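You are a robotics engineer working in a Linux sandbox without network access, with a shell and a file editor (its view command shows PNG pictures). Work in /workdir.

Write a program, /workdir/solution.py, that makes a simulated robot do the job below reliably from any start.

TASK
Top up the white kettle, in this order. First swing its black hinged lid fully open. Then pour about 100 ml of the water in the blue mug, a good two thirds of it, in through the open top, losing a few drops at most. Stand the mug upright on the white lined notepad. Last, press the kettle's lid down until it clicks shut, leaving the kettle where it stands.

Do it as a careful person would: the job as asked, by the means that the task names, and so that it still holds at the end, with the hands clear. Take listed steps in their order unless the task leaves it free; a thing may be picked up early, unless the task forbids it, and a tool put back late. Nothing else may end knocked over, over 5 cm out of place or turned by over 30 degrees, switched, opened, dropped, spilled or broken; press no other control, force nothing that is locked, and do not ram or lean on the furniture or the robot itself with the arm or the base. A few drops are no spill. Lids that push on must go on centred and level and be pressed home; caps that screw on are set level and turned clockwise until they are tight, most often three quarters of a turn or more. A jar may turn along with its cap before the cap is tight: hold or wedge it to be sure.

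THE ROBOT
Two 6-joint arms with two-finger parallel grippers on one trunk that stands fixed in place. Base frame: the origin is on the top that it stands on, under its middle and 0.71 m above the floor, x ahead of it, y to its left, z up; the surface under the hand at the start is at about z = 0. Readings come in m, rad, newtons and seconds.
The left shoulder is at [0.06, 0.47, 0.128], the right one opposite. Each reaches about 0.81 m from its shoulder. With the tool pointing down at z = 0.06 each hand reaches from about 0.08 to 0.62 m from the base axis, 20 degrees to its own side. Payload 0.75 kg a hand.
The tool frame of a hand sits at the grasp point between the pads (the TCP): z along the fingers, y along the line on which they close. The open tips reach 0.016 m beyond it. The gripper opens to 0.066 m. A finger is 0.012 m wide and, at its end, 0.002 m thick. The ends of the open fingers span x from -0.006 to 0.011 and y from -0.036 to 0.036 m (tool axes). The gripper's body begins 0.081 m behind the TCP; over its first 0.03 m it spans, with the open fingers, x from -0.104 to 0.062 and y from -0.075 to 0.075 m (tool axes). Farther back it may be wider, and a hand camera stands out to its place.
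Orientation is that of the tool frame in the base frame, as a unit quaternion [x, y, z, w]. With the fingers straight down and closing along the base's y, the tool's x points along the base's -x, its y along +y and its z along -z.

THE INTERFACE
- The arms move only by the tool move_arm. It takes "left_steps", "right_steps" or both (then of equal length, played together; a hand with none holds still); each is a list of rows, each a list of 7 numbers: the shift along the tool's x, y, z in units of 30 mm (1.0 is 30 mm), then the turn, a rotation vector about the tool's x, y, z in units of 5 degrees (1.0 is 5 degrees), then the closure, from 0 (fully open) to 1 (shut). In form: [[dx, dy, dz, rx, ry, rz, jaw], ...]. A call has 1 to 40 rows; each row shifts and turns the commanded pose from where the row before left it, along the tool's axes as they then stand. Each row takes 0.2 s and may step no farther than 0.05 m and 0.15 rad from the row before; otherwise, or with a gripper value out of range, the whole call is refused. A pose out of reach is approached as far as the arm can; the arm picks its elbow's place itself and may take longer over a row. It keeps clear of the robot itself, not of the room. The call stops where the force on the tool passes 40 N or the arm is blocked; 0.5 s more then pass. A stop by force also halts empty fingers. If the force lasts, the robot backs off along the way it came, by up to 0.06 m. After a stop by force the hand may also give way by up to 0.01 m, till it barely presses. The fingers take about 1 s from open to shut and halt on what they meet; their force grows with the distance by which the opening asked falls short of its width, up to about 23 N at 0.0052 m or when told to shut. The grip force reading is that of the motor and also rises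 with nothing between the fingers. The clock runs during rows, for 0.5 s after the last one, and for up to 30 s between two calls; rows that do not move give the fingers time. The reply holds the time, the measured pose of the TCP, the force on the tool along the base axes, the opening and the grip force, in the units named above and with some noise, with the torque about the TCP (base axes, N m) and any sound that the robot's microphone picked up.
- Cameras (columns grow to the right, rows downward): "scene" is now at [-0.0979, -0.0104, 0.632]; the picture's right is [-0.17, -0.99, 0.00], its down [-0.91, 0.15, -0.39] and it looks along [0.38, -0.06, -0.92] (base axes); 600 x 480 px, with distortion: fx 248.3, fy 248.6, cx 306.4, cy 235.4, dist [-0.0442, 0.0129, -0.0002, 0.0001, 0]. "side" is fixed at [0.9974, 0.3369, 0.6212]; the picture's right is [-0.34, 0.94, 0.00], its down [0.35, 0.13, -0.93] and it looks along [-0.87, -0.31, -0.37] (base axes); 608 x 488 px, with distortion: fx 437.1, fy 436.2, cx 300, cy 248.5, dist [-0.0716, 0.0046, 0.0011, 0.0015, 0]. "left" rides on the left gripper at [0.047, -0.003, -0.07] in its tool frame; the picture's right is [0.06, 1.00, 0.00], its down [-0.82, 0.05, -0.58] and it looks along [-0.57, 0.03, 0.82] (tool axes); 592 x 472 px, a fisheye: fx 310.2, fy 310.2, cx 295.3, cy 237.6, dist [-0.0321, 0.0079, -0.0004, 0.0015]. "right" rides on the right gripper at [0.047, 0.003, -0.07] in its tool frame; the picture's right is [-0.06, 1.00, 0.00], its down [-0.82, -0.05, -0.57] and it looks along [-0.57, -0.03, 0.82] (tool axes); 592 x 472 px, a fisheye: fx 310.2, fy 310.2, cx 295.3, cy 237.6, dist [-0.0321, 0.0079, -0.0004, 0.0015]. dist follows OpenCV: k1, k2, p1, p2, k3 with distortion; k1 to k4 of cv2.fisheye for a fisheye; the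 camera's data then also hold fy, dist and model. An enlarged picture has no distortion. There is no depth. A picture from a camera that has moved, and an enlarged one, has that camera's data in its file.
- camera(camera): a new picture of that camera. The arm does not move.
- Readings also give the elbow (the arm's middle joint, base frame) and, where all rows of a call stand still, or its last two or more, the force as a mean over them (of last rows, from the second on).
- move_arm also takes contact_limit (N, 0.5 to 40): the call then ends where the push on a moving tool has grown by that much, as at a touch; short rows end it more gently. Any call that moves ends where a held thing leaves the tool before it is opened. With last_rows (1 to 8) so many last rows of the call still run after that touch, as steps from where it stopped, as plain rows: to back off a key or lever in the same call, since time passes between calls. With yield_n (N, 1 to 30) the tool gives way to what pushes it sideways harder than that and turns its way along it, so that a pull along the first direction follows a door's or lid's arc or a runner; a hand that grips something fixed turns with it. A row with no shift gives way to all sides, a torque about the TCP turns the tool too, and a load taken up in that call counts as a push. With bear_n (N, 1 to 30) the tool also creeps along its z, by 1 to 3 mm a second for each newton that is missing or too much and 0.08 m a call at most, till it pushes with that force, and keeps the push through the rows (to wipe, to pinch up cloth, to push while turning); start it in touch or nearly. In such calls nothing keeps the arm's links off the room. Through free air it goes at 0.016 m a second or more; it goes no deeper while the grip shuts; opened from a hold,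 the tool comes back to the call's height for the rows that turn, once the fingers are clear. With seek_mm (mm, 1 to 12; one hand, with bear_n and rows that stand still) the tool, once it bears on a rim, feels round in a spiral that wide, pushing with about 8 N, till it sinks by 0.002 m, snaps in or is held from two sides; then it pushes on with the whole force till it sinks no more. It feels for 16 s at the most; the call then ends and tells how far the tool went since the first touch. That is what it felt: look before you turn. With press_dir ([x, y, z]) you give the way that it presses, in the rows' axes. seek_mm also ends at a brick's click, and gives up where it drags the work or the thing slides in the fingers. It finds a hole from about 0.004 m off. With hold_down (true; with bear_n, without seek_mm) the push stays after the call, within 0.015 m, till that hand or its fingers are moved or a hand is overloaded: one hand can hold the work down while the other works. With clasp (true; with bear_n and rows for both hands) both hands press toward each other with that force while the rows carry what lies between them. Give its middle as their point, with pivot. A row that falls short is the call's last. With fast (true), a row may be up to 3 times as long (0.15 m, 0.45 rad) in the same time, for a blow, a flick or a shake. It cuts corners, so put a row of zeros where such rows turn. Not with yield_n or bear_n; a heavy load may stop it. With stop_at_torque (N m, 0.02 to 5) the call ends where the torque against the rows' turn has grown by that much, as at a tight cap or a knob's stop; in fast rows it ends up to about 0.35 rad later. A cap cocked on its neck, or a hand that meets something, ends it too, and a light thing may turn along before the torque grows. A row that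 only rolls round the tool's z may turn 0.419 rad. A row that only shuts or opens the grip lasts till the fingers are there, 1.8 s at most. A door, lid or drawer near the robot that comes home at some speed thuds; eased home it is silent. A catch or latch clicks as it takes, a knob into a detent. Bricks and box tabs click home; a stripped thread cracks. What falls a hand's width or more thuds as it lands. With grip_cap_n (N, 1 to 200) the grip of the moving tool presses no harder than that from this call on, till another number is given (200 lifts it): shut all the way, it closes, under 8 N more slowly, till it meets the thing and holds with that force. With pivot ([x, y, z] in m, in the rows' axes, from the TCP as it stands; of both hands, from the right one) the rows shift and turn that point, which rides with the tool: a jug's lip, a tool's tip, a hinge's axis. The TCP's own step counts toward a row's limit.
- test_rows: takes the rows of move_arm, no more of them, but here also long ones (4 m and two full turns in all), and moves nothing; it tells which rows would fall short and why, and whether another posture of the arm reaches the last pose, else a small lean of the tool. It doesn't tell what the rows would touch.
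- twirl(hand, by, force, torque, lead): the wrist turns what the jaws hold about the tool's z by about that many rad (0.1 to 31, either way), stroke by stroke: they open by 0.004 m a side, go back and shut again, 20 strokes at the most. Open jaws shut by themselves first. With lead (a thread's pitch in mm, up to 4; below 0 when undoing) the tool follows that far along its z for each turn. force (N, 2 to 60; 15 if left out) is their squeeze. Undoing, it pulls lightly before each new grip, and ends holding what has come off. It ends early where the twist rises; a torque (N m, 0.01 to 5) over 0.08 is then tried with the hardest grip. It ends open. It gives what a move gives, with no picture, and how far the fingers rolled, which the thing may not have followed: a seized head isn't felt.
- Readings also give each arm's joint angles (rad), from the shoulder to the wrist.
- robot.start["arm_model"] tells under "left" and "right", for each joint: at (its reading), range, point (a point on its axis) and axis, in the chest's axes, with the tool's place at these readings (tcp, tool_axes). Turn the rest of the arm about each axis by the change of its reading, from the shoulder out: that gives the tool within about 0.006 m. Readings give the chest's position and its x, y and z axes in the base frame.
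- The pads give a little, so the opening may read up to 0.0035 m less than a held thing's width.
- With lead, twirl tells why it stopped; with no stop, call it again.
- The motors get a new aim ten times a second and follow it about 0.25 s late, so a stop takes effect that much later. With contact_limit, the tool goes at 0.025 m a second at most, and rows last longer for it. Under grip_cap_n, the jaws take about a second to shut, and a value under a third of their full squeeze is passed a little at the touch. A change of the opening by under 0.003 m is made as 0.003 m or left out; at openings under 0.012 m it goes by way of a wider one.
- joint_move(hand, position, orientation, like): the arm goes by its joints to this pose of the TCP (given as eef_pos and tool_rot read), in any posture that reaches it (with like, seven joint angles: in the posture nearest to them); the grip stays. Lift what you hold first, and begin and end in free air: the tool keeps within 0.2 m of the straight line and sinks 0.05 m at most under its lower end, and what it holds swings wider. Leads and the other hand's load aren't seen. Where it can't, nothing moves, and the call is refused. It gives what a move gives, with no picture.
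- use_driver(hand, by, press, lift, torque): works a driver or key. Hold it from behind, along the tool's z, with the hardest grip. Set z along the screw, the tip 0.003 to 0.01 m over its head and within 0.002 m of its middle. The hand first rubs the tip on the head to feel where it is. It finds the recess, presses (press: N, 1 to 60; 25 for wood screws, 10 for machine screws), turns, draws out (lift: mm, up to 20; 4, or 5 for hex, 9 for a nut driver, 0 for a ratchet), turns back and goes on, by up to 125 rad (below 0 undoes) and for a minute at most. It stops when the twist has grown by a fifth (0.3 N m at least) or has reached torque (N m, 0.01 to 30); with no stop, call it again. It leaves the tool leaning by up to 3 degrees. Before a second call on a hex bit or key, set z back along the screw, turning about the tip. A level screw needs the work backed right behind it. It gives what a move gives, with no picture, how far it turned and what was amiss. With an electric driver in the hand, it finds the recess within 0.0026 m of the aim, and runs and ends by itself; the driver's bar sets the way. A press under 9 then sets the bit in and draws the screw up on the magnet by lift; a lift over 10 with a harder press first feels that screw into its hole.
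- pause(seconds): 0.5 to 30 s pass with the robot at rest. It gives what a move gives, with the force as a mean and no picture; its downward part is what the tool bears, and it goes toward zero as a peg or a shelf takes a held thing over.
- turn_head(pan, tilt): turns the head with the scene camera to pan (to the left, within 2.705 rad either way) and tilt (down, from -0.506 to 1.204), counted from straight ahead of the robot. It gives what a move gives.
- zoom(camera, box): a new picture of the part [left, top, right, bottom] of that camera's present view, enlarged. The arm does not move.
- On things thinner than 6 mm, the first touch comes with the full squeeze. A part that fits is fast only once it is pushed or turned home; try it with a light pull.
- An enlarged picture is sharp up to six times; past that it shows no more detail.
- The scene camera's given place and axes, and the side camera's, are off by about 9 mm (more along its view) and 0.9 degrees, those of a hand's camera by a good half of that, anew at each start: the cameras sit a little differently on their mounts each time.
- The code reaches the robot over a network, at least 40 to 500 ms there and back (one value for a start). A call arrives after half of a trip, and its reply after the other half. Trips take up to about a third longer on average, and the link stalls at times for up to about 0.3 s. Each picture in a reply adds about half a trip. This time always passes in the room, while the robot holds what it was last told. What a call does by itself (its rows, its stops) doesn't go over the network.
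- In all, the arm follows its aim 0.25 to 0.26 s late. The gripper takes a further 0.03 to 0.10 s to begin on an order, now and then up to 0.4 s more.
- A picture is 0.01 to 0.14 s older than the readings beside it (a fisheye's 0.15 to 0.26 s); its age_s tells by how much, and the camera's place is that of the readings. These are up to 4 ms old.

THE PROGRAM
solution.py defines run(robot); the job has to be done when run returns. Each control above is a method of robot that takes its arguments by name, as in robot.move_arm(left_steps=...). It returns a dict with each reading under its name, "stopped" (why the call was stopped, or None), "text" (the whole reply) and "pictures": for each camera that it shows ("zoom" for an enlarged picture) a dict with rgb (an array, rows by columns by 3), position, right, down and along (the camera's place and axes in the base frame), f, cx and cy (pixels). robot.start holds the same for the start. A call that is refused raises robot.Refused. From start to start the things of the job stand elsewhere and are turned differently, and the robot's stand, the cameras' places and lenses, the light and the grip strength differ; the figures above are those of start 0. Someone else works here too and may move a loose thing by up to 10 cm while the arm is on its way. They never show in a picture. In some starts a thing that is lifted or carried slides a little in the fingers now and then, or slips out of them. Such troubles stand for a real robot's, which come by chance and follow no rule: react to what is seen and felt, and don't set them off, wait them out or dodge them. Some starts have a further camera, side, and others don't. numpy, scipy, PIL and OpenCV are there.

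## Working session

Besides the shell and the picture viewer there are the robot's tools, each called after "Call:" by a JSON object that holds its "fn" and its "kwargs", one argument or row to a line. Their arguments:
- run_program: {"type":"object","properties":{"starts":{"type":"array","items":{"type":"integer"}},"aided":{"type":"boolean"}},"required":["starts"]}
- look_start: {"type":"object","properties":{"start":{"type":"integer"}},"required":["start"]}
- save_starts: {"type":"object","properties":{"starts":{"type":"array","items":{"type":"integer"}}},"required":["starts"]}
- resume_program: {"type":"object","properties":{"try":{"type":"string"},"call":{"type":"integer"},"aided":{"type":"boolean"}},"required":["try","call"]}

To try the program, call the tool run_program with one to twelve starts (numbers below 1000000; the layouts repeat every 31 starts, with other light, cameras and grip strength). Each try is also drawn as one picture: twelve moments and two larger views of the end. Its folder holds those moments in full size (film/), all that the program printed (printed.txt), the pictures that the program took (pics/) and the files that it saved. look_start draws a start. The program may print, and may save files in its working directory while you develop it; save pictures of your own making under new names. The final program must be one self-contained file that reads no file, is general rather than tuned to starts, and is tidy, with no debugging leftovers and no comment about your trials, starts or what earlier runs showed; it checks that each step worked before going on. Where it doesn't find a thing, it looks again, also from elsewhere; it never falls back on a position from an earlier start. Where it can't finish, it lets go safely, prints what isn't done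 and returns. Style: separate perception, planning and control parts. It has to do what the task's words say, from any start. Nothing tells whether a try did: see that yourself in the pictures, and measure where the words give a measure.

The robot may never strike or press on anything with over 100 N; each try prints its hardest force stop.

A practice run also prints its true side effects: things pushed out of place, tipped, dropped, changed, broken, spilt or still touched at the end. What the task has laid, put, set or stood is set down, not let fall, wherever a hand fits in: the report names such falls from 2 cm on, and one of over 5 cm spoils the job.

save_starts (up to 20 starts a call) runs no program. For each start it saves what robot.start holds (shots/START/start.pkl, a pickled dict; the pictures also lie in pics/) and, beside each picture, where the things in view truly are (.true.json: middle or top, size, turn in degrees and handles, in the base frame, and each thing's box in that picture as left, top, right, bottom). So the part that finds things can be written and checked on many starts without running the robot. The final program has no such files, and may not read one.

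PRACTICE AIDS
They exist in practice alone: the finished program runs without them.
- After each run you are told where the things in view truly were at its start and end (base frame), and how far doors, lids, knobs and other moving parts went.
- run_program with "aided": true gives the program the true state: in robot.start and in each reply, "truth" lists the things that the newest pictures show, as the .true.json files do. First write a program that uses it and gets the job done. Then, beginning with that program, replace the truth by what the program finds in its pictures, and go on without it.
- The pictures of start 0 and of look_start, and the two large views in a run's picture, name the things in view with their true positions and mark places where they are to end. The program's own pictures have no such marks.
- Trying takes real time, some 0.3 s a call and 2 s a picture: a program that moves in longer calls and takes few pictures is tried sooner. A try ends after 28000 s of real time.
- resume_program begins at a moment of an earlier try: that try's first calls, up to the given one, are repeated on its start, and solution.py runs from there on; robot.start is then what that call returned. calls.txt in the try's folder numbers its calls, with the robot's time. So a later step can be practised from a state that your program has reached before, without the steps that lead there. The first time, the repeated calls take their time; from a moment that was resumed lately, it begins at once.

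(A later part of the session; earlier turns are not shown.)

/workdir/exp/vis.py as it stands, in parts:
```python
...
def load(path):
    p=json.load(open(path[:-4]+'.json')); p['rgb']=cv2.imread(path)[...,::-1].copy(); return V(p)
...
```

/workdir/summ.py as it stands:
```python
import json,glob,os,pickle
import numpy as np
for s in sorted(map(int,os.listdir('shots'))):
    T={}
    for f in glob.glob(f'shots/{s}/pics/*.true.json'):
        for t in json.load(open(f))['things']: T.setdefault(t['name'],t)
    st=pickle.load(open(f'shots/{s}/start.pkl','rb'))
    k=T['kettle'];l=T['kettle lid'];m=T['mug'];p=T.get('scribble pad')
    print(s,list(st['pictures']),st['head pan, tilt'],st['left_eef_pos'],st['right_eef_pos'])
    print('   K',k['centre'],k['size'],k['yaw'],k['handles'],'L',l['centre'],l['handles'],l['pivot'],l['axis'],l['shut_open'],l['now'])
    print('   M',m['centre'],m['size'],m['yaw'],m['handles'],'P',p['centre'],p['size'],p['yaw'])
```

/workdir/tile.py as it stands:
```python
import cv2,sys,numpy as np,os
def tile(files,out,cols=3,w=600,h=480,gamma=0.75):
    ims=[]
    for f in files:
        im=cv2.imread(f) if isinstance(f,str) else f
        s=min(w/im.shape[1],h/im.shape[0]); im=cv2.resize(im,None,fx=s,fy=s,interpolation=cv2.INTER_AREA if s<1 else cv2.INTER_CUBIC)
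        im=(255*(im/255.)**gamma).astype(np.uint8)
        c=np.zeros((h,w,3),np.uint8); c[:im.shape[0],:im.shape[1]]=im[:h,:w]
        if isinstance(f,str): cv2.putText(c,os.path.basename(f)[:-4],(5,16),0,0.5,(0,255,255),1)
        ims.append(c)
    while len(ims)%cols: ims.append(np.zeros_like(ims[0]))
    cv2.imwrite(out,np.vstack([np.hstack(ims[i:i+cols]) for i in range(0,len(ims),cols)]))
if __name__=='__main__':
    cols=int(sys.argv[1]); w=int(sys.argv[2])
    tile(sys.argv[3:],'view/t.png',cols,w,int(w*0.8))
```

```bash
cd /workdir; python summ.py | cut -c1-260; cat shots/0/pics/000_scene.true.json | head -c 3500; cat runs/012_start18/printed.txt | head -60
```

```text
0 ['scene', 'right', 'left', 'side'] [-0.168, 1.173] [0.3007, 0.4698, 0.3253] [0.3001, -0.4703, 0.3261]
   K [0.206, 0.041, 0.098] [0.219, 0.156, 0.196] 97.0 [[0.195, 0.134, 0.113]] L [0.209, 0.013, 0.199] [[0.212, -0.003, 0.222]] [0.202, 0.071, 0.199] [-0.99, -0.12, 0.0] [0.0, 82.0] -0.0
   M [0.137, -0.245, 0.048] [0.116, 0.078, 0.095] -81.0 [[0.146, -0.298, 0.056]] P [0.319, -0.271, 0.005] [0.2, 0.14, 0.01] 72.0
1 ['scene', 'right', 'left', 'side'] [-0.208, 0.979] [0.3003, 0.4696, 0.3262] [0.295, -0.2972, 0.4022]
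   K [0.309, -0.008, 0.098] [0.219, 0.156, 0.196] -108.0 [[0.281, -0.097, 0.113]] L [0.318, 0.018, 0.199] [[0.323, 0.034, 0.222]] [0.3, -0.037, 0.199] [0.95, -0.3, 0.0] [0.0, 82.0] -0.0
   M [0.065, -0.261, 0.048] [0.116, 0.078, 0.095] 174.0 [[0.012, -0.256, 0.056]] P [0.256, -0.26, 0.005] [0.2, 0.14, 0.01] 163.0
2 ['scene', 'right', 'left', 'side'] [-0.3, 1.073] [0.3004, 0.4704, 0.3254] [0.3006, -0.4698, 0.3262]
   K [0.299, 0.046, 0.098] [0.219, 0.156, 0.196] -138.0 [[0.229, -0.017, 0.113]] L [0.32, 0.064, 0.199] [[0.332, 0.076, 0.222]] [0.276, 0.026, 0.199] [0.67, -0.74, 0.0] [0.0, 82.0] -0.0
   M [0.179, -0.322, 0.048] [0.116, 0.078, 0.095] -74.0 [[0.194, -0.374, 0.056]] P [0.362, -0.264, 0.005] [0.2, 0.14, 0.01] -61.0
4 ['scene', 'right', 'left', 'side'] [-0.387, 1.126] [0.3005, 0.4703, 0.3254] [0.3005, -0.4702, 0.3261]
   K [0.254, -0.002, 0.098] [0.219, 0.156, 0.196] -36.0 [[0.329, -0.057, 0.113]] L [0.231, 0.014, 0.199] [[0.218, 0.024, 0.222]] [0.278, -0.02, 0.199] [0.58, 0.81, 0.0] [0.0, 82.0] -0.0
   M [0.018, -0.126, 0.048] [0.116, 0.078, 0.095] 91.0 [[0.017, -0.073, 0.056]] P [0.225, -0.301, 0.005] [0.2, 0.14, 0.01] 5.0
5 ['scene', 'right', 'left', 'side'] [-0.276, 1.087] [0.3002, 0.4702, 0.3262] [0.3006, -0.4699, 0.326]
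   K [0.315, 0.042, 0.098] [0.219, 0.156, 0.196] 170.0 [[0.223, 0.059, 0.113]] L [0.343, 0.036, 0.199] [[0.359, 0.034, 0.222]] [0.286, 0.047, 0.199] [-0.18, -0.98, 0.0] [0.0, 82.0] -0.0
   M [0.005, -0.117, 0.048] [0.116, 0.078, 0.095] 160.0 [[-0.045, -0.099, 0.056]] P [0.217, -0.314, 0.005] [0.2, 0.14, 0.01] -14.0
6 ['scene', 'right', 'left', 'side'] [-0.075, 1.033] [0.3002, 0.4701, 0.3265] [0.3002, -0.47, 0.3262]
   K [0.444, -0.003, 0.098] [0.219, 0.156, 0.196] 39.0 [[0.517, 0.056, 0.113]] L [0.422, -0.02, 0.199] [[0.41, -0.031, 0.222]] [0.468, 0.016, 0.199] [-0.63, 0.78, 0.0] [0.0, 82.0] -0.0
   M [0.086, -0.187, 0.048] [0.116, 0.078, 0.095] -89.0 [[0.087, -0.24, 0.056]] P [0.351, -0.276, 0.005] [0.2, 0.14, 0.01] 116.0
7 ['scene', 'right', 'left', 'side'] [-0.072, 1.028] [0.3004, 0.4704, 0.3261] [0.3004, -0.4699, 0.3264]
   K [0.286, 0.027, 0.098] [0.219, 0.156, 0.196] 72.0 [[0.315, 0.116, 0.113]] L [0.277, 0.0, 0.199] [[0.272, -0.015, 0.222]] [0.295, 0.055, 0.199] [-0.95, 0.31, 0.0] [0.0, 82.0] -0.0
   M [0.032, -0.201, 0.048] [0.116, 0.078, 0.095] 47.0 [[0.069, -0.162, 0.056]] P [0.273, -0.331, 0.005] [0.2, 0.14, 0.01] 158.0
9 ['scene', 'right', 'left', 'side'] [-0.335, 0.99] [0.3002, 0.4699, 0.3264] [0.3002, -0.4701, 0.3262]
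   K [0.453, 0.012, 0.098] [0.219, 0.156, 0.196] -72.0 [[0.482, -0.077, 0.113]] L [0.445, 0.039, 0.199] [[0.439, 0.054, 0.222]] [0.462, -0.016, 0.199] [0.95, 0.31, 0.0] [0.0, 82.0] -0.0
   M [0.107, -0.168, 0.048] [0.116, 0.078, 0.095] 157.0 [[0.057, -0.147, 0.056]] P [0.329, -0.28, 0.005] [0.2, 0.14, 0.01] 42.0
10 ['scene', 'right', 'left', 'side'] [-0.501, 1.124] [0.3003, 0.4699, 0.3264] [0.2821, -0.3094, 0.4034]
   K [0.223, -0.15, 0.098] [0.219, 0.156, 0.196] -86.0 [[0.23, -0.244, 0.113]] L [0.222, -0.122, 0.199] [[0.22, -0.106, 0.222]] [0.225, -0.18, 0.199] [1.0, 0.07, 0.0] [0.0, 82.0] -0.0
   M [0.049, -0.269, 0.048] [0.116, 0.078, 0.095] 109.0 [[0.031, -0.219, 0.056]] P [0.349, -0.432, 0.005] [0.2, 0.14, 0.01] -91.0
11 ['scene', 'right', 'left', 'side'] [-0.342, 0.962] [0.3004, 0.4702, 0.3262] [0.2836, -0.3086, 0.4032]
   K [0.25, 0.009, 0.098] [0.219, 0.156, 0.196] 107.0 [[0.223, 0.099, 0.113]] L [0.257, -0.018, 0.199] [[0.263, -0.033, 0.222]] [0.241, 0.038, 0.199] [-0.96, -0.29, 0.0] [0.0, 82.0] -0.0
   M [0.085, -0.209, 0.048] [0.116, 0.078, 0.095] -66.0 [[0.107, -0.258, 0.056]] P [0.333, -0.326, 0.005] [0.2, 0.14, 0.01] 131.0
12 ['scene', 'right', 'left', 'side'] [-0.445, 1.026] [0.3002, 0.4698, 0.3264] [0.2804, -0.3112, 0.403]
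   K [0.251, -0.013, 0.098] [0.219, 0.156, 0.196] 11.0 [[0.343, 0.005, 0.113]] L [0.223, -0.018, 0.199] [[0.207, -0.021, 0.222]] [0.28, -0.007, 0.199] [-0.19, 0.98, 0.0] [0.0, 82.0] -0.0
   M [0.115, -0.199, 0.048] [0.116, 0.078, 0.095] -51.0 [[0.149, -0.24, 0.056]] P [0.496, -0.368, 0.005] [0.2, 0.14, 0.01] 2.0
13 ['scene', 'right', 'left', 'side'] [-0.136, 1.016] [0.3005, 0.47, 0.3262] [0.3005, -0.4699, 0.326]
   K [0.308, 0.011, 0.098] [0.219, 0.156, 0.196] -14.0 [[0.398, -0.011, 0.113]] L [0.28, 0.019, 0.199] [[0.265, 0.022, 0.222]] [0.337, 0.004, 0.199] [0.24, 0.97, 0.0] [0.0, 82.0] -0.0
   M [0.082, -0.212, 0.048] [0.116, 0.078, 0.095] -138.0 [[0.042, -0.248, 0.056]] P [0.285, -0.224, 0.005] [0.2, 0.14, 0.01] -89.0
14 ['scene', 'right', 'left', 'side'] [-0.255, 1.082] [0.3007, 0.4696, 0.3256] [0.3005, -0.4699, 0.3266]
   K [0.365, 0.065, 0.098] [0.219, 0.156, 0.196] -164.0 [[0.275, 0.04, 0.113]] L [0.392, 0.072, 0.199] [[0.407, 0.076, 0.222]] [0.336, 0.057, 0.199] [0.27, -0.96, 0.0] [0.0, 82.0] -0.0
   M [0.032, -0.156, 0.048] [0.116, 0.078, 0.095] 92.0 [[0.03, -0.103, 0.056]] P [0.243, -0.255, 0.005] [0.2, 0.14, 0.01] -72.0
15 ['scene', 'right', 'left', 'side'] [0.101, 0.997] [0.3009, 0.4698, 0.3267] [0.3003, -0.4701, 0.3263]
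   K [0.407, 0.07, 0.098] [0.219, 0.156, 0.196] -20.0 [[0.495, 0.039, 0.113]] L [0.38, 0.08, 0.199] [[0.365, 0.085, 0.222]] [0.435, 0.06, 0.199] [0.34, 0.94, 0.0] [0.0, 82.0] -0.0
   M [0.144, 0.015, 0.048] [0.116, 0.078, 0.095] 96.0 [[0.139, 0.068, 0.056]] P [0.39, -0.256, 0.005] [0.2, 0.14, 0.01] -1.0
16 ['scene', 'right', 'left', 'side'] [-0.15, 1.196] [0.3005, 0.4703, 0.3257] [0.3003, -0.4703, 0.3265]
   K [0.238, 0.102, 0.098] [0.219, 0.156, 0.196] -130.0 [[0.177, 0.031, 0.113]] L [0.256, 0.123, 0.199] [[0.266, 0.136, 0.222]] [0.218, 0.079, 0.199] [0.76, -0.65, 0.0] [0.0, 82.0] -0.0
   M [0.026, -0.14, 0.048] [0.116, 0.078, 0.095] 64.0 [[0.049, -0.092, 0.056]] P [0.33, -0.198, 0.005] [0.2, 0.14, 0.01] 134.0
17 ['scene', 'right', 'left', 'side'] [-0.295, 1.201] [0.3006, 0.4703, 0.326] [0.3003, -0.47, 0.3261]
   K [0.207, 0.116, 0.098] [0.219, 0.156, 0.196] 10.0 [[0.299, 0.132, 0.113]] L [0.179, 0.111, 0.199] [[0.163, 0.108, 0.222]] [0.237, 0.121, 0.199] [-0.18, 0.98, 0.0] [0.0, 82.0] -0.0
   M [0.008, -0.211, 0.048] [0.116, 0.078, 0.095] -153.0 [[-0.04, -0.235, 0.056]] P [0.202, -0.246, 0.005] [0.2, 0.14, 0.01] -172.0
18 ['scene', 'right', 'left', 'side'] [-0.23, 1.1] [0.3002, 0.4698, 0.3267] [0.3006, -0.4703, 0.3265]
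   K [0.294, -0.031, 0.098] [0.219, 0.156, 0.196] 89.0 [[0.296, 0.063, 0.113]] L [0.294, -0.059, 0.199] [[0.294, -0.075, 0.222]] [0.295, -0.001, 0.199] [-1.0, 0.01, 0.0] [0.0, 82.0] -0.0
   M [0.101, -0.148, 0.048] [0.116, 0.078, 0.095] -124.0 [[0.071, -0.192, 0.056]] P [0.367, -0.27, 0.005] [0.2, 0.14, 0.01] 169.0
19 ['scene', 'right', 'left', 'side'] [-0.131, 1.065] [0.3003, 0.4698, 0.3266] [0.3001, -0.4701, 0.326]
   K [0.337, 0.103, 0.098] [0.219, 0.156, 0.196] -113.0 [[0.3, 0.017, 0.113]] L [0.348, 0.129, 0.199] [[0.354, 0.144, 0.222]] [0.325, 0.075, 0.199] [0.92, -0.39, 0.0] [0.0, 82.0] -0.0
   M [0.115, -0.143, 0.048] [0.116, 0.078, 0.095] 166.0 [[0.063, -0.13, 0.056]] P [0.326, -0.241, 0.005] [0.2, 0.14, 0.01] -150.0
20 ['scene', 'right', 'left', 'side'] [-0.363, 0.902] [0.3003, 0.4706, 0.3259] [0.3004, -0.4699, 0.3262]
   K [0.318, 0.041, 0.098] [0.219, 0.156, 0.196] 80.0 [[0.334, 0.133, 0.113]] L [0.312, 0.013, 0.199] [[0.31, -0.003, 0.222]] [0.323, 0.071, 0.199] [-0.98, 0.18, 0.0] [0.0, 82.0] -0.0
   M [0.105, -0.226, 0.048] [0.116, 0.078, 0.095] -114.0 [[0.083, -0.275, 0.056]] P [0.319, -0.269, 0.005] [0.2, 0.14, 0.01] -118.0
21 ['scene', 'right', 'left', 'side'] [-0.058, 1.012] [0.3, 0.47, 0.3261] [0.3004, -0.47, 0.3265]
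   K [0.466, 0.13, 0.098] [0.219, 0.156, 0.196] -14.0 [[0.556, 0.108, 0.113]] L [0.438, 0.138, 0.199] [[0.423, 0.141, 0.222]] [0.495, 0.123, 0.199] [0.24, 0.97, 0.0] [0.0, 82.0] -0.0
   M [0.052, -0.106, 0.048] [0.116, 0.078, 0.095] 174.0 [[-0.001, -0.1, 0.056]] P [0.405, -0.2, 0.005] [0.2, 0.14, 0.01] 105.0
22 ['scene', 'right', 'left', 'side'] [-0.126, 0.976] [0.3007, 0.47, 0.3258] [0.2533, -0.3337, 0.4039]
   K [0.238, 0.008, 0.098] [0.219, 0.156, 0.196] 47.0 [[0.302, 0.076, 0.113]] L [0.219, -0.012, 0.199] [[0.208, -0.024, 0.222]] [0.259, 0.03, 0.199] [-0.73, 0.68, 0.0] [0.0, 82.0] -0.0
   M [0.068, -0.214, 0.048] [0.116, 0.078, 0.095] -46.0 [[0.105, -0.252, 0.056]] P [0.269, -0.346, 0.005] [0.2, 0.14, 0.01] -7.0
23 ['scene', 'right', 'left', 'side'] [-0.367, 1.058] [0.3008, 0.4697, 0.3259] [0.3007, -0.4703, 0.3265]
   K [0.257, 0.043, 0.098] [0.219, 0.156, 0.196] -10.0 [[0.349, 0.026, 0.113]] L [0.229, 0.049, 0.199] [[0.213, 0.051, 0.222]] [0.286, 0.038, 0.199] [0.18, 0.98, 0.0] [0.0, 82.0] -0.0
   M [0.052, -0.217, 0.048] [0.116, 0.078, 0.095] 105.0 [[0.039, -0.165, 0.056]] P [0.204, -0.175, 0.005] [0.2, 0.14, 0.01] -92.0
24 ['scene', 'right', 'left', 'side'] [-0.145, 1.201] [0.3004, 0.4696, 0.3262] [0.3002, -0.47, 0.3264]
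   K [0.234, 0.087, 0.098] [0.219, 0.156, 0.196] 94.0 [[0.228, 0.181, 0.113]] L [0.235, 0.059, 0.199] [[0.237, 0.043, 0.222]] [0.232, 0.117, 0.199] [-1.0, -0.06, 0.0] [0.0, 82.0] -0.0
   M [0.016, -0.202, 0.048] [0.116, 0.078, 0.095] -145.0 [[-0.027, -0.233, 0.056]] P [0.208, -0.222, 0.005] [0.2, 0.14, 0.01] 117.0
25 ['scene', 'right', 'left', 'side'] [-0.152, 1.021] [0.3005, 0.4705, 0.3257] [0.3002, -0.4704, 0.3262]
   K [0.235, 0.03, 0.098] [0.219, 0.156, 0.196] 112.0 [[0.201, 0.117, 0.113]] L [0.245, 0.004, 0.199] [[0.252, -0.011, 0.222]] [0.224, 0.058, 0.199] [-0.93, -0.37, 0.0] [0.0, 82.0] -0.0
   M [0.111, -0.225, 0.048] [0.116, 0.078, 0.095] -131.0 [[0.076, -0.265, 0.056]] P [0.339, -0.242, 0.005] [0.2, 0.14, 0.01] 74.0
26 ['scene', 'right', 'left', 'side'] [-0.082, 1.159] [0.3009, 0.4698, 0.3255] [0.3003, -0.4699, 0.3264]
   K [0.301, 0.075, 0.098] [0.219, 0.156, 0.196] -127.0 [[0.244, 0.001, 0.113]] L [0.318, 0.097, 0.199] [[0.328, 0.11, 0.222]] [0.283, 0.051, 0.199] [0.8, -0.61, 0.0] [0.0, 82.0] -0.0
   M [0.037, -0.104, 0.048] [0.116, 0.078, 0.095] -3.0 [[0.09, -0.107, 0.056]] P [0.339, -0.221, 0.005] [0.2, 0.14, 0.01] 124.0
27 ['scene', 'right', 'left', 'side'] [-0.398, 1.098] [0.3006, 0.4701, 0.3264] [0.2766, -0.3145, 0.4035]
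   K [0.215, -0.007, 0.098] [0.219, 0.156, 0.196] -159.0 [[0.128, -0.041, 0.113]] L [0.241, 0.003, 0.199] [[0.256, 0.01, 0.222]] [0.187, -0.018, 0.199] [0.37, -0.93, 0.0] [0.0, 82.0] -0.0
   M [-0.026, -0.178, 0.048] [0.116, 0.078, 0.095] -140.0 [[-0.067, -0.213, 0.056]] P [0.202, -0.262, 0.005] [0.2, 0.14, 0.01] 166.0
28 ['scene', 'right', 'left', 'side'] [-0.325, 1.145] [0.2999, 0.4698, 0.326] [0.3007, -0.4702, 0.3263]
   K [0.211, 0.083, 0.098] [0.219, 0.156, 0.196] -176.0 [[0.117, 0.076, 0.113]] L [0.239, 0.084, 0.199] [[0.255, 0.086, 0.222]] [0.181, 0.08, 0.199] [0.07, -1.0, 0.0] [0.0, 82.0] -0.0
   M [0.15, -0.154, 0.048] [0.116, 0.078, 0.095] 5.0 [[0.203, -0.15, 0.056]] P [0.416, -0.241, 0.005] [0.2, 0.14, 0.01] 114.0
30 ['scene', 'right', 'left', 'side'] [-0.408, 1.023] [0.3008, 0.4696, 0.3262] [0.3004, -0.4703, 0.3263]
   K [0.25, 0.013, 0.098] [0.219, 0.156, 0.196] 158.0 [[0.163, 0.048, 0.113]] L [0.276, 0.002, 0.199] [[0.291, -0.004, 0.222]] [0.222, 0.024, 0.199] [-0.37, -0.93, 0.0] [0.0, 82.0] -0.0
   M [0.041, -0.204, 0.048] [0.116, 0.078, 0.095] -11.0 [[0.093, -0.214, 0.056]] P [0.251, -0.254, 0.005] [0.2, 0.14, 0.01] -89.0
31 ['scene', 'right', 'left', 'side'] [0.049, 1.056] [0.3003, 0.4695, 0.3257] [0.3002, -0.4702, 0.3264]
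   K [0.206, 0.041, 0.098] [0.219, 0.156, 0.196] 97.0 [[0.195, 0.134, 0.113]] L [0.209, 0.013, 0.199] [[0.212, -0.003, 0.222]] [0.202, 0.071, 0.199] [-0.99, -0.12, 0.0] [0.0, 82.0] -0.0
   M [0.137, -0.245, 0.048] [0.116, 0.078, 0.095] -81.0 [[0.146, -0.298, 0.056]] P [0.319, -0.271, 0.005] [0.2, 0.14, 0.01] 72.0
32 ['scene', 'right', 'left', 'side'] [-0.422, 1.012] [0.3002, 0.4698, 0.3262] [0.3005, -0.47, 0.3261]
   K [0.309, -0.008, 0.098] [0.219, 0.156, 0.196] -108.0 [[0.281, -0.097, 0.113]] L [0.318, 0.019, 0.199] [[0.323, 0.034, 0.222]] [0.3, -0.037, 0.199] [0.95, -0.3, 0.0] [0.0, 82.0] -0.0
   M [0.065, -0.261, 0.048] [0.116, 0.078, 0.095] 174.0 [[0.012, -0.256, 0.056]] P [0.256, -0.26, 0.005] [0.2, 0.14, 0.01] 163.0
33 ['scene', 'right', 'left', 'side'] [-0.22, 1.075] [0.3003, 0.4702, 0.3256] [0.3005, -0.4698, 0.3262]
   K [0.299, 0.046, 0.098] [0.219, 0.156, 0.196] -138.0 [[0.229, -0.017, 0.113]] L [0.32, 0.064, 0.199] [[0.332, 0.076, 0.222]] [0.276, 0.026, 0.199] [0.67, -0.74, 0.0] [0.0, 82.0] -0.0
   M [0.179, -0.322, 0.048] [0.116, 0.078, 0.095] -74.0 [[0.194, -0.374, 0.056]] P [0.362, -0.264, 0.005] [0.2, 0.14, 0.01] -61.0
{"time_s": 0.0, "things": [{"name": "kettle lid", "centre": [0.209, 0.013, 0.199], "handles": [[0.212, -0.003, 0.222]], "moves": "turns", "axis": [-0.99, -0.12, 0.0], "pivot": [0.202, 0.071, 0.199], "now": -0.0, "shut_open": [0.0, 82.0], "box": [249, 165, 306, 213]}, {"name": "mug", "centre": [0.137, -0.245, 0.048], "size": [0.116, 0.078, 0.095], "yaw": -81.0, "tilt": 0, "foot_top_z": [0.0, 0.095], "handles": [[0.146, -0.298, 0.056]], "box": [364, 207, 410, 249]}, {"name": "kettle", "centre": [0.206, 0.041, 0.098], "size": [0.219, 0.156, 0.196], "yaw": 97.0, "tilt": 0, "foot_top_z": [0.0, 0.196], "handles": [[0.195, 0.134, 0.113]], "box": [225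, 169, 317, 254]}, {"name": "scribble pad", "centre": [0.319, -0.271, 0.005], "size": [0.2, 0.14, 0.01], "yaw": 72.0, "tilt": 0, "foot_top_z": [0.0, 0.01], "box": [339, 158, 408, 203]}, {"name": "wooden pen tray", "centre": [0.285, -0.5, 0.012], "size": [0.2, 0.11, 0.024], "yaw": 0.0, "tilt": 0, "foot_top_z": [0.0, 0.024], "box": [419, 145, 482, 208]}, {"name": "frosted gel pen", "centre": [0.3, 0.431, 0.004], "size": [0.008, 0.008, 0.127], "yaw": -97.0, "tilt": 90, "foot_top_z": [0.0, 0.009], "box": [137, 207, 147, 246]}, {"name": "grey twin-tip pen", "centre": [0.337, 0.506, 0.004], "size": [0.009, 0.009, 0.112], "yaw": -100.0, "tilt": 90, "foot_top_z": [0.0, 0.009], "box": [111, 203, 124, 237]}, {"name": "black sign pen", "centre": [0.357, 0.489, 0.005], "size": [0.01, 0.01, 0.12], "yaw": -99.0, "tilt": 90, "foot_top_z": [0.0, 0.01], "box": [117, 196, 129, 230]}, {"name": "broad pen nib", "centre": [0.276, 0.516, 0.004], "moves": "turns", "axis": [-0.99, 0.17, 0.0], "pivot": [0.281, 0.515, 0.004], "now": 0.0, "shut_open": [0.0, 2.0]}, {"name": "long double marker cap", "centre": [0.302, 0.533, 0.006], "size": [0.011, 0.012, 0.042], "yaw": 81.0, "tilt": 90, "foot_top_z": [0.0, 0.012], "box": [103, 224, 111, 238]}, {"name": "peach gel pen", "centre": [0.346, 0.515, 0.005], "size": [0.009, 0.009, 0.118], "yaw": -99.0, "tilt": 90, "foot_top_z": [0.0, 0.009], "box": [109, 200, 121, 235]}, {"name": "thick black marker", "centre": [0.332, 0.553, 0.008], "size": [0.016, 0.016, 0.122], "yaw": -97.0, "tilt": 90, "foot_top_z": [0.0, 0.016], "box": [92, 205, 108, 243]}, {"name": "white gel pen", "centre": [0.286, 0.406, 0.004], "size": [0.008, 0.008, 0.135], "yaw": -90.0, "tilt": 90, "foot_top_z": [0.0, 0.009], "box": [147, 209, 153, 250]}, {"name": "grey twin marker", "centre":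 [0.324, 0.376, 0.011], "size": [0.009, 0.009, 0.101], "yaw": -88.0, "tilt": 90, "foot_top_z": [0.006, 0.016], "box": [158, 208, 162, 230]}, {"name": "black double marker", "centre": [0.367, 0.522, 0.005], "size": [0.01, 0.01, 0.09], "yaw": -99.0, "tilt": 90, "foot_top_z": [0.0, 0.01], "box": [108, 198, 118, 224]}, {"name": "white gel pen cap", "centre": [0.34, 0.406, 0.004], "size": [0.011, 0.009, 0.044], "yaw": -90.0, "tilt": 90, "foot_top_z": [0.0, 0.009]}]}cal [-3.8 -1.4 -2.5  0.1 -0.  -0.2] 0.8970588235294118
lam -36.0
0 None
35 [ 1.0912  0.4006  0.8887 -0.405   1.3913 -0.8502]
55 [ 1.1946  0.1914  1.4071 -0.832   0.9776 -0.446 ]
75 [ 1.2933  0.1137  1.7096 -1.4323  0.9109  0.1198]
   fit [17.2 -7.  -4.9 -1.7 -3.9  0. ] 0.74 95
   fit [-1.5  1.1  2.3  0.1 -0.6  0. ] 0.73 93
at 31.6 [ 0.1534 -0.1179  0.0769] err [ 0.4 -0.7 -0.4 -0.1  0.4  0.1] F [0.4, 1.6, 6.0] gap 0.0401 0.0 []
grip 33.2 [ 0.1531 -0.118   0.0757] err [ 0.1 -0.8 -1.6 -0.3  0.1  0.4] F [-0.9, -7.4, 2.8] gap 0.0041 33.3 []
lift 34.8 [ 0.1523 -0.1214  0.0916] err [ -0.7  -4.2 -20.7  -3.    0.6  -0.1] F [0.5, 0.8, -13.5] gap 0.0041 33.2 []
up 37.9 [ 0.1528 -0.1163  0.3341] err [-0.2  0.9 -8.2 -0.9  0.1 -0.1] F [-2.7, -14.7, -17.7] gap 0.0041 33.0 []
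pre 51.3 [ 0.3776 -0.0224  0.2975] err [  7.6   3.7 -36.   -4.6   1.4   0.3] F [2.9, 0.2, -9.7] gap 0.0041 32.9 []
      mug {'name': 'mug', 'centre': [0.36, -0.041, 0.24], 'size': [0.116, 0.078, 0.095], 'yaw': -118.0, 'tilt': 39, 'foot_top_z': [0.159, 0.32], 'handles': [[0.335, -0.083, 0.217]]}
      mug {'name': 'mug', 'centre': [0.36, -0.041, 0.24], 'size': [0.116, 0.078, 0.095], 'yaw': -118.0, 'tilt': 39, 'foot_top_z': [0.159, 0.32], 'handles': [[0.335, -0.083, 0.217]]}
48 53.9 [ 0.3679 -0.0229  0.2991] err [  3.2   6.  -29.9  -3.4   1.9  -0.2] F [9.2, 19.9, 4.9] gap 0.0037 32.9 []
   read tilt 47.999405076332515
      mug {'name': 'mug', 'centre': [0.359, -0.04, 0.237], 'size': [0.116, 0.078, 0.095], 'yaw': -115.0, 'tilt': 47, 'foot_top_z': [0.154, 0.32], 'handles': [[0.335, -0.081, 0.21]]}
54 56.0 [ 0.362  -0.0249  0.3004] err [ -2.4   8.  -18.4  -1.2   1.6   0.3] F [3.2, 15.8, 7.6] gap 0.0041 33.4 []
   read tilt 55.05063177418069
      mug {'name': 'mug', 'centre': [0.357, -0.041, 0.237], 'size': [0.116, 0.078, 0.095], 'yaw': -115.0, 'tilt': 50, 'foot_top_z': [0.153, 0.321], 'handles': [[0.334, -0.081, 0.208]]}
58 57.7 [ 0.3597 -0.026   0.3009] err [-6.8 10.2 -6.7  0.6  1.   0.8] F [0.3, 18.1, 12.0] gap 0.0048 33.3 []
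   read tilt 59.15843671157407
      mug {'name': 'mug', 'centre': [0.357, -0.042, 0.238], 'size': [0.116, 0.078, 0.095], 'yaw': -116.0, 'tilt': 51, 'foot_top_z': [0.153, 0.322], 'handles': [[0.334, -0.08, 0.207]]}
62 59.4 [ 0.3589 -0.0298  0.3021] err [-8.3  9.9  4.9  1.6  0.   1.4] F [-0.3, 17.6, 15.9] gap 0.0048 33.0 []
   read tilt 63.31388548195342
      mug {'name': 'mug', 'centre': [0.361, -0.047, 0.238], 'size': [0.116, 0.078, 0.095], 'yaw': -112.0, 'tilt': 55, 'foot_top_z': [0.153, 0.322], 'handles': [[0.34, -0.085, 0.205]]}
66 61.0 [ 0.3564 -0.0331  0.3024] err [-8.3  7.8 15.9  2.  -0.9  1.5] F [-0.3, 15.9, 20.5] gap 0.0048 32.9 []
   read tilt 67.05214683401513
      mug {'name': 'mug', 'centre': [0.365, -0.05, 0.237], 'size': [0.116, 0.078, 0.095], 'yaw': -108.0, 'tilt': 61, 'foot_top_z': [0.153, 0.321], 'handles': [[0.347, -0.087, 0.202]]}
70 62.7 [ 0.3545 -0.0342  0.3001] err [-6.1  6.  23.9  2.1 -2.2  1.5] F [-1.0, 13.6, 24.8] gap 0.0037 33.3 []
   read tilt 71.17305859429037
      mug {'name': 'mug', 'centre': [0.371, -0.051, 0.235], 'size': [0.116, 0.078, 0.095], 'yaw': -101.0, 'tilt': 67, 'foot_top_z': [0.152, 0.318], 'handles': [[0.356, -0.088, 0.198]]}
      mug {'name': 'mug', 'centre': [0.371, -0.051, 0.235], 'size': [0.116, 0.078, 0.095], 'yaw': -101.0, 'tilt': 67, 'foot_top_z': [0.152, 0.318], 'handles': [[0.356, -0.088, 0.197]]}
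      mug {'name': 'mug', 'centre': [0.337, -0.188, 0.262], 'size': [0.116, 0.078, 0.095], 'yaw': -123.0, 'tilt': 4, 'foot_top_z': [0.211, 0.313], 'handles': [[0.308, -0.233, 0.269]]}
over 72.6 [ 0.3983 -0.253   0.1248] err [-1.3 -0.2 -3.2 -0.3  0.6 -0. ] F [0.8, 0.5, 3.2] gap 0.0037 33.2 []
      mug {'name': 'mug', 'centre': [0.35, -0.276, 0.095], 'size': [0.116, 0.078, 0.095], 'yaw': -126.0, 'tilt': 4, 'foot_top_z': [0.043, 0.147], 'handles': [[0.319, -0.32, 0.101]]}
down 73.9 [ 0.3989 -0.2528  0.1168] err [-0.7  0.  -4.2 -0.3  0.6 -0. ] F [0.3, 1.2, 2.2] gap 0.0037 33.2 []
down 74.8 [ 0.3985 -0.2526  0.1101] err [-1.1  0.2 -3.9 -0.3  0.5 -0. ] F [1.1, 0.1, 2.9] gap 0.0037 32.9 []
down 75.8 [ 0.3985 -0.2527  0.1028] err [-1.1  0.1 -4.2 -0.3  0.5 -0. ] F [1.8, 0.0, 2.7] gap 0.0037 33.3 []
down 76.8 [ 0.3983 -0.2529  0.0954] err [-1.3 -0.1 -4.6 -0.3  0.6 -0. ] F [1.2, 1.8, 2.9] gap 0.0037 32.9 []
down 77.8 [ 0.3986 -0.2527  0.088 ] err [-1.   0.1 -5.  -0.3  0.6  0.1] F [2.0, 0.7, 2.5] gap 0.0037 32.8 []
down 78.8 [ 0.3995 -0.2515  0.0867] err [-0.1  1.3  0.7  0.   0.3 -0. ] F [4.0, 3.8, 13.1] gap 0.0037 33.4 []
down 79.8 [ 0.3992 -0.2491  0.0856] err [-0.4  3.7  6.6  0.7 -0.2 -0.2] F [5.6, 4.8, 21.8] gap 0.0037 32.8 []
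down 80.8 [ 0.4018 -0.2476  0.085 ] err [ 2.2  5.2 13.   1.3 -1.2 -0.1] F [6.4, 4.1, 29.2] gap 0.0044 32.9 []
      mug {'name': 'mug', 'centre': [0.353, -0.273, 0.06], 'size': [0.116, 0.078, 0.095], 'yaw': -126.0, 'tilt': 4, 'foot_top_z': [0.008, 0.112], 'handles': [[0.323, -0.316, 0.071]]}
```

View /workdir/start0/pics/000_scene.png

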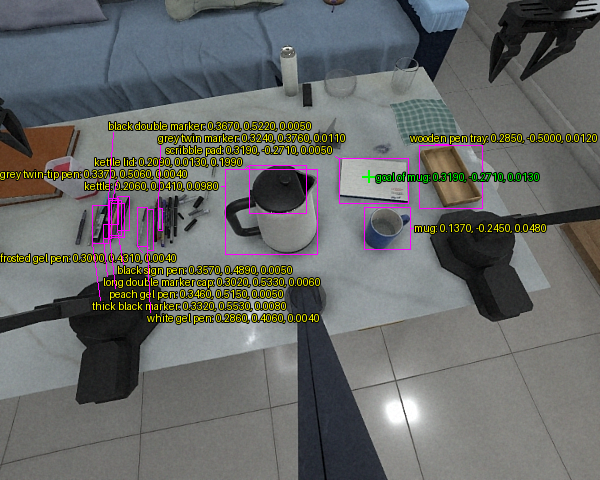

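```bash
cd /workdir; ls runs/012_start18/pics | tr '\n' ' '; echo; ls runs/013_start7/pics | grep png | tr '\n' ' '; cat exp/g5.py; python - <<'E'
import pickle
s=pickle.load(open('shots/0/start.pkl','rb'))
print({k:v for k,v in s.items() if k not in('pictures','arm_model','text')})
print({k:v for k,v in s['pictures']['right'].items() if k!='rgb'})
E
```

```text
020_zoom.json 020_zoom.png 024_right.json 024_right.png 026_right.json 026_right.png 030_right.json 030_right.png 032_right.json 032_right.png 042_right.json 042_right.png 043_zoom.json 043_zoom.png 044_zoom.json 044_zoom.png 047_right.json 047_right.png 048_zoom.json 048_zoom.png 050_right.json 050_right.png 051_zoom.json 051_zoom.png 053_right.json 053_right.png 054_zoom.json 054_zoom.png 057_right.json 057_right.png 058_zoom.json 058_zoom.png 060_right.json 060_right.png 061_zoom.json 061_zoom.png 063_right.json 063_right.png 064_zoom.json 064_zoom.png 065_zoom.json 065_zoom.png 068_right.json 068_right.png 069_zoom.json 069_zoom.png 072_right.json 072_right.png 073_zoom.json 073_zoom.png 084_zoom.json 084_zoom.png 087_right.json 087_right.png 090_zoom.json 090_zoom.png 
000_left.png 000_right.png 000_scene.png 000_side.png 001_zoom.png 002_zoom.png 005_zoom.png 007_zoom.png 010_zoom.png 013_zoom.png 016_zoom.png 018_zoom.png 020_left.png 025_left.png 044_left.png 047_left.png 051_zoom.png 054_zoom.png 057_zoom.png 061_zoom.png 064_zoom.png 066_zoom.png 069_zoom.png 070_zoom.png 072_right.png 075_right.png 083_right.png 085_right.png 088_right.png 090_right.png 093_right.png 095_right.png 097_right.png 100_right.png 102_right.png 104_right.png 107_right.png 109_right.png 112_right.png 114_right.png 116_right.png 119_right.png 121_right.png 123_right.png 126_right.png 128_right.png 130_right.png 133_right.png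 135_right.png 137_right.png 139_right.png 142_right.png 144_right.png 146_right.png for f in ('src/a_geometry.py','src/c_camera.py','dev.py'): exec(open(f).read())
from scipy.optimize import least_squares
def tool(r,h): return pose(r[h+'_eef_pos'],Rotation.from_quat(r[h+'_tool_rot']).as_rotvec())
views=[];grp=[];keys={};gaps=[]
for s in sorted(map(int,os.listdir('shots'))):
    st=pickle.load(open(f'shots/{s}/start.pkl','rb'))
    for h in('left','right'):
        v=View(st['pictures'][h]); v.pose=inverse(tool(st,h))@v.pose; views.append(v); grp.append(keys.setdefault((s,h),len(keys))); gaps.append(0.066)
for h in (0,1): print(np.round(np.mean([v.pose for v in views[h::2]],0),4),np.std([v.eye for v in views[h::2]],0))
def add2(r,h,s,gap):
    v=View(r['pictures'][h]); v.pose=views[keys[(s,h)]].pose; views.append(v); grp.append(keys[(s,h)]); gaps.append(gap)
gap=0
for r in pickle.load(open('runs/004_start0/log.pkl','rb')):
    gap=r.get('left_finger_gap',gap)
    if 'left' in r['pictures'] and 0.01<gap<0.06: add2(r,'left',0,gap)
for tag,r in pickle.load(open('runs/008_start18/log.pkl','rb')):
    gap=r.get('right_finger_gap',gap)
    if tag=='right': add2(r,'right',18,gap)
g=np.array([[0.0105,0.0015,0.016],[0.0166,0.0138,-0.015],[0.0003,0.0002,0.016],[-0.0161,0.0046,-0.03],[0.011,0,0.016]])
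def shape(g,gap):
    def f(eye):
        e=Edges(eye);A,A2,B,B2,A1=g
        for s in(1,-1):
            m=np.array([1,s,1.])
            for a,b,n,N in((A,A2,14,X+Z),(B,B2,16,-Y),(A1,B,4,-Y)):
                e.add(DARK,(a+(b-a)*np.linspace(0.1,0.95,n)[:,None]+Y*gap/2)*m,(b-a)*m,N*m)
        return e
    return f
sp=np.array([0.004]*3+[0.006]*3)
P=[fit_shape(views[i],shape(g,0.066),np.eye(4),sp).pose for i in range(len(keys))]
g0=g.copy()
for it in range(4):
    obs=[]
    for i,v in enumerate(views):
        e=edges_for(v,shape(g,gaps[i]),P[grp[i]]); px,ac,fo,va=locate_edges(v,e,P[grp[i]],5 if it<2 else 3); obs.append((px+ac*fo[:,None],ac,va))
    def r_i(i,g,Pi): v=views[i]; return ((v.project(carry(Pi,edges_for(v,shape(g,gaps[i]),Pi).point))-obs[i][0])*obs[i][1]).sum(1)*obs[i][2]
    n=15+6*len(keys); A=np.zeros((n,n)); b=np.zeros(n); rs=[]
    for i in range(len(views)):
        k=grp[i]; r=r_i(i,g,P[k]); J=np.zeros((len(r),n)); rs.append(r[r!=0])
        for j in range(15): J[:,j]=(r_i(i,g+1e-5*np.eye(15)[j].reshape(5,3),P[k])-r)/1e-5
        for j in range(6): J[:,15+6*k+j]=(r_i(i,g,nudged(P[k],1e-5*np.eye(6)[j]))-r)/1e-5
        w=1/(1+r**2)**2; A+=(J.T*w)@J; b-=(J.T*w)@r
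    sg=np.r_[[0.002,0.001,0.0002, 0.002,0.002,1e-5, 0.002,0.0003,0.0002, 0.002,0.002,1e-5, 0.002,0.0003,0.0002],np.tile(sp*0.8,len(keys))]
    off=np.r_[(g-g0).ravel(),np.concatenate([difference(np.eye(4),p) for p in P])]
    d=np.linalg.solve(A+np.diag(sg**-2),b-off/sg**2); g=g+d[:15].reshape(5,3); P=[nudged(p,d[15+6*k:21+6*k]) for k,p in enumerate(P)]
    print(np.median(np.abs(np.concatenate(rs))))
print(np.round(g,4)); E=np.array([fmt(difference(np.eye(4),p)) for p in P]); print(E[0::2].mean(0),E[1::2].mean(0),E.std(0))
F=[fit_shape(views[i],shape(g,gaps[i]),np.eye(4),sp) for i in range(len(views))]
print(np.round([f.share for f in F],2)); print([fmt(difference(P[grp[i]],F[i].pose))[:3] for i in range(62,len(views))])
w=np.argsort([f.share for f in F])[:4]
grid([draw(views[i],[(shape(g,gaps[i]),F[i].pose)])[100:400] for i in w],4,480,aspect=0.52)
{'stopped': None, 'clock': 0.0, 'left_eef_pos': [0.3007, 0.4698, 0.3253], 'left_tool_rot': [0.0, 1.0, 0.001, -0.004], 'left_contact_force': [0.3, 0.9, -1.1], 'left_wrist_torque': [0.0, 0.02, 0.01], 'left_finger_gap': 0.0661, 'left_grasp_force': 0.1, 'left_joint angles': [0.002, -0.335, 0.0, 1.587, -0.002, 1.899, 0.002], 'left_elbow': [0.0182, 0.4699, 0.4311], 'right_eef_pos': [0.3001, -0.4703, 0.3261], 'right_tool_rot': [-0.001, 1.0, -0.001, -0.003], 'right_contact_force': [0.6, 0.2, 0.5], 'right_wrist_torque': [0.03, -0.02, 0.02], 'right_finger_gap': 0.0661, 'right_grasp_force': 0.0, 'right_joint angles': [0.002, -0.337, 0.0, 1.585, -0.002, 1.901, -0.003], 'right_elbow': [0.017, -0.4699, 0.4311], 'chest position': [-0.0001, -0.0001, 0.128], 'chest axes': [[1.0, 0.0, 0.0], [0.0, 1.0, 0.0], [0.0, 0.0, 1.0]], 'head pan, tilt': [-0.168, 1.173]}
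{'position': array([ 0.2533, -0.4675,  0.3965]), 'right': array([ 0.0588,  0.9982, -0.0019]), 'down': array([ 0.8207, -0.0473,  0.5693]), 'along': array([ 0.5682, -0.0351, -0.8221]), 'f': 310.2, 'cx': 295.3, 'cy': 237.6, 'fy': 310.2, 'dist': array([-0.0321,  0.0079, -0.0004,  0.0015]), 'model': 'fisheye', 'age_s': 0.189}
```

```bash
cd /workdir; python tile.py 3 592 runs/012_start18/pics/{024,026,032,068,072,087}_right.png
```

```text
(no output)
```

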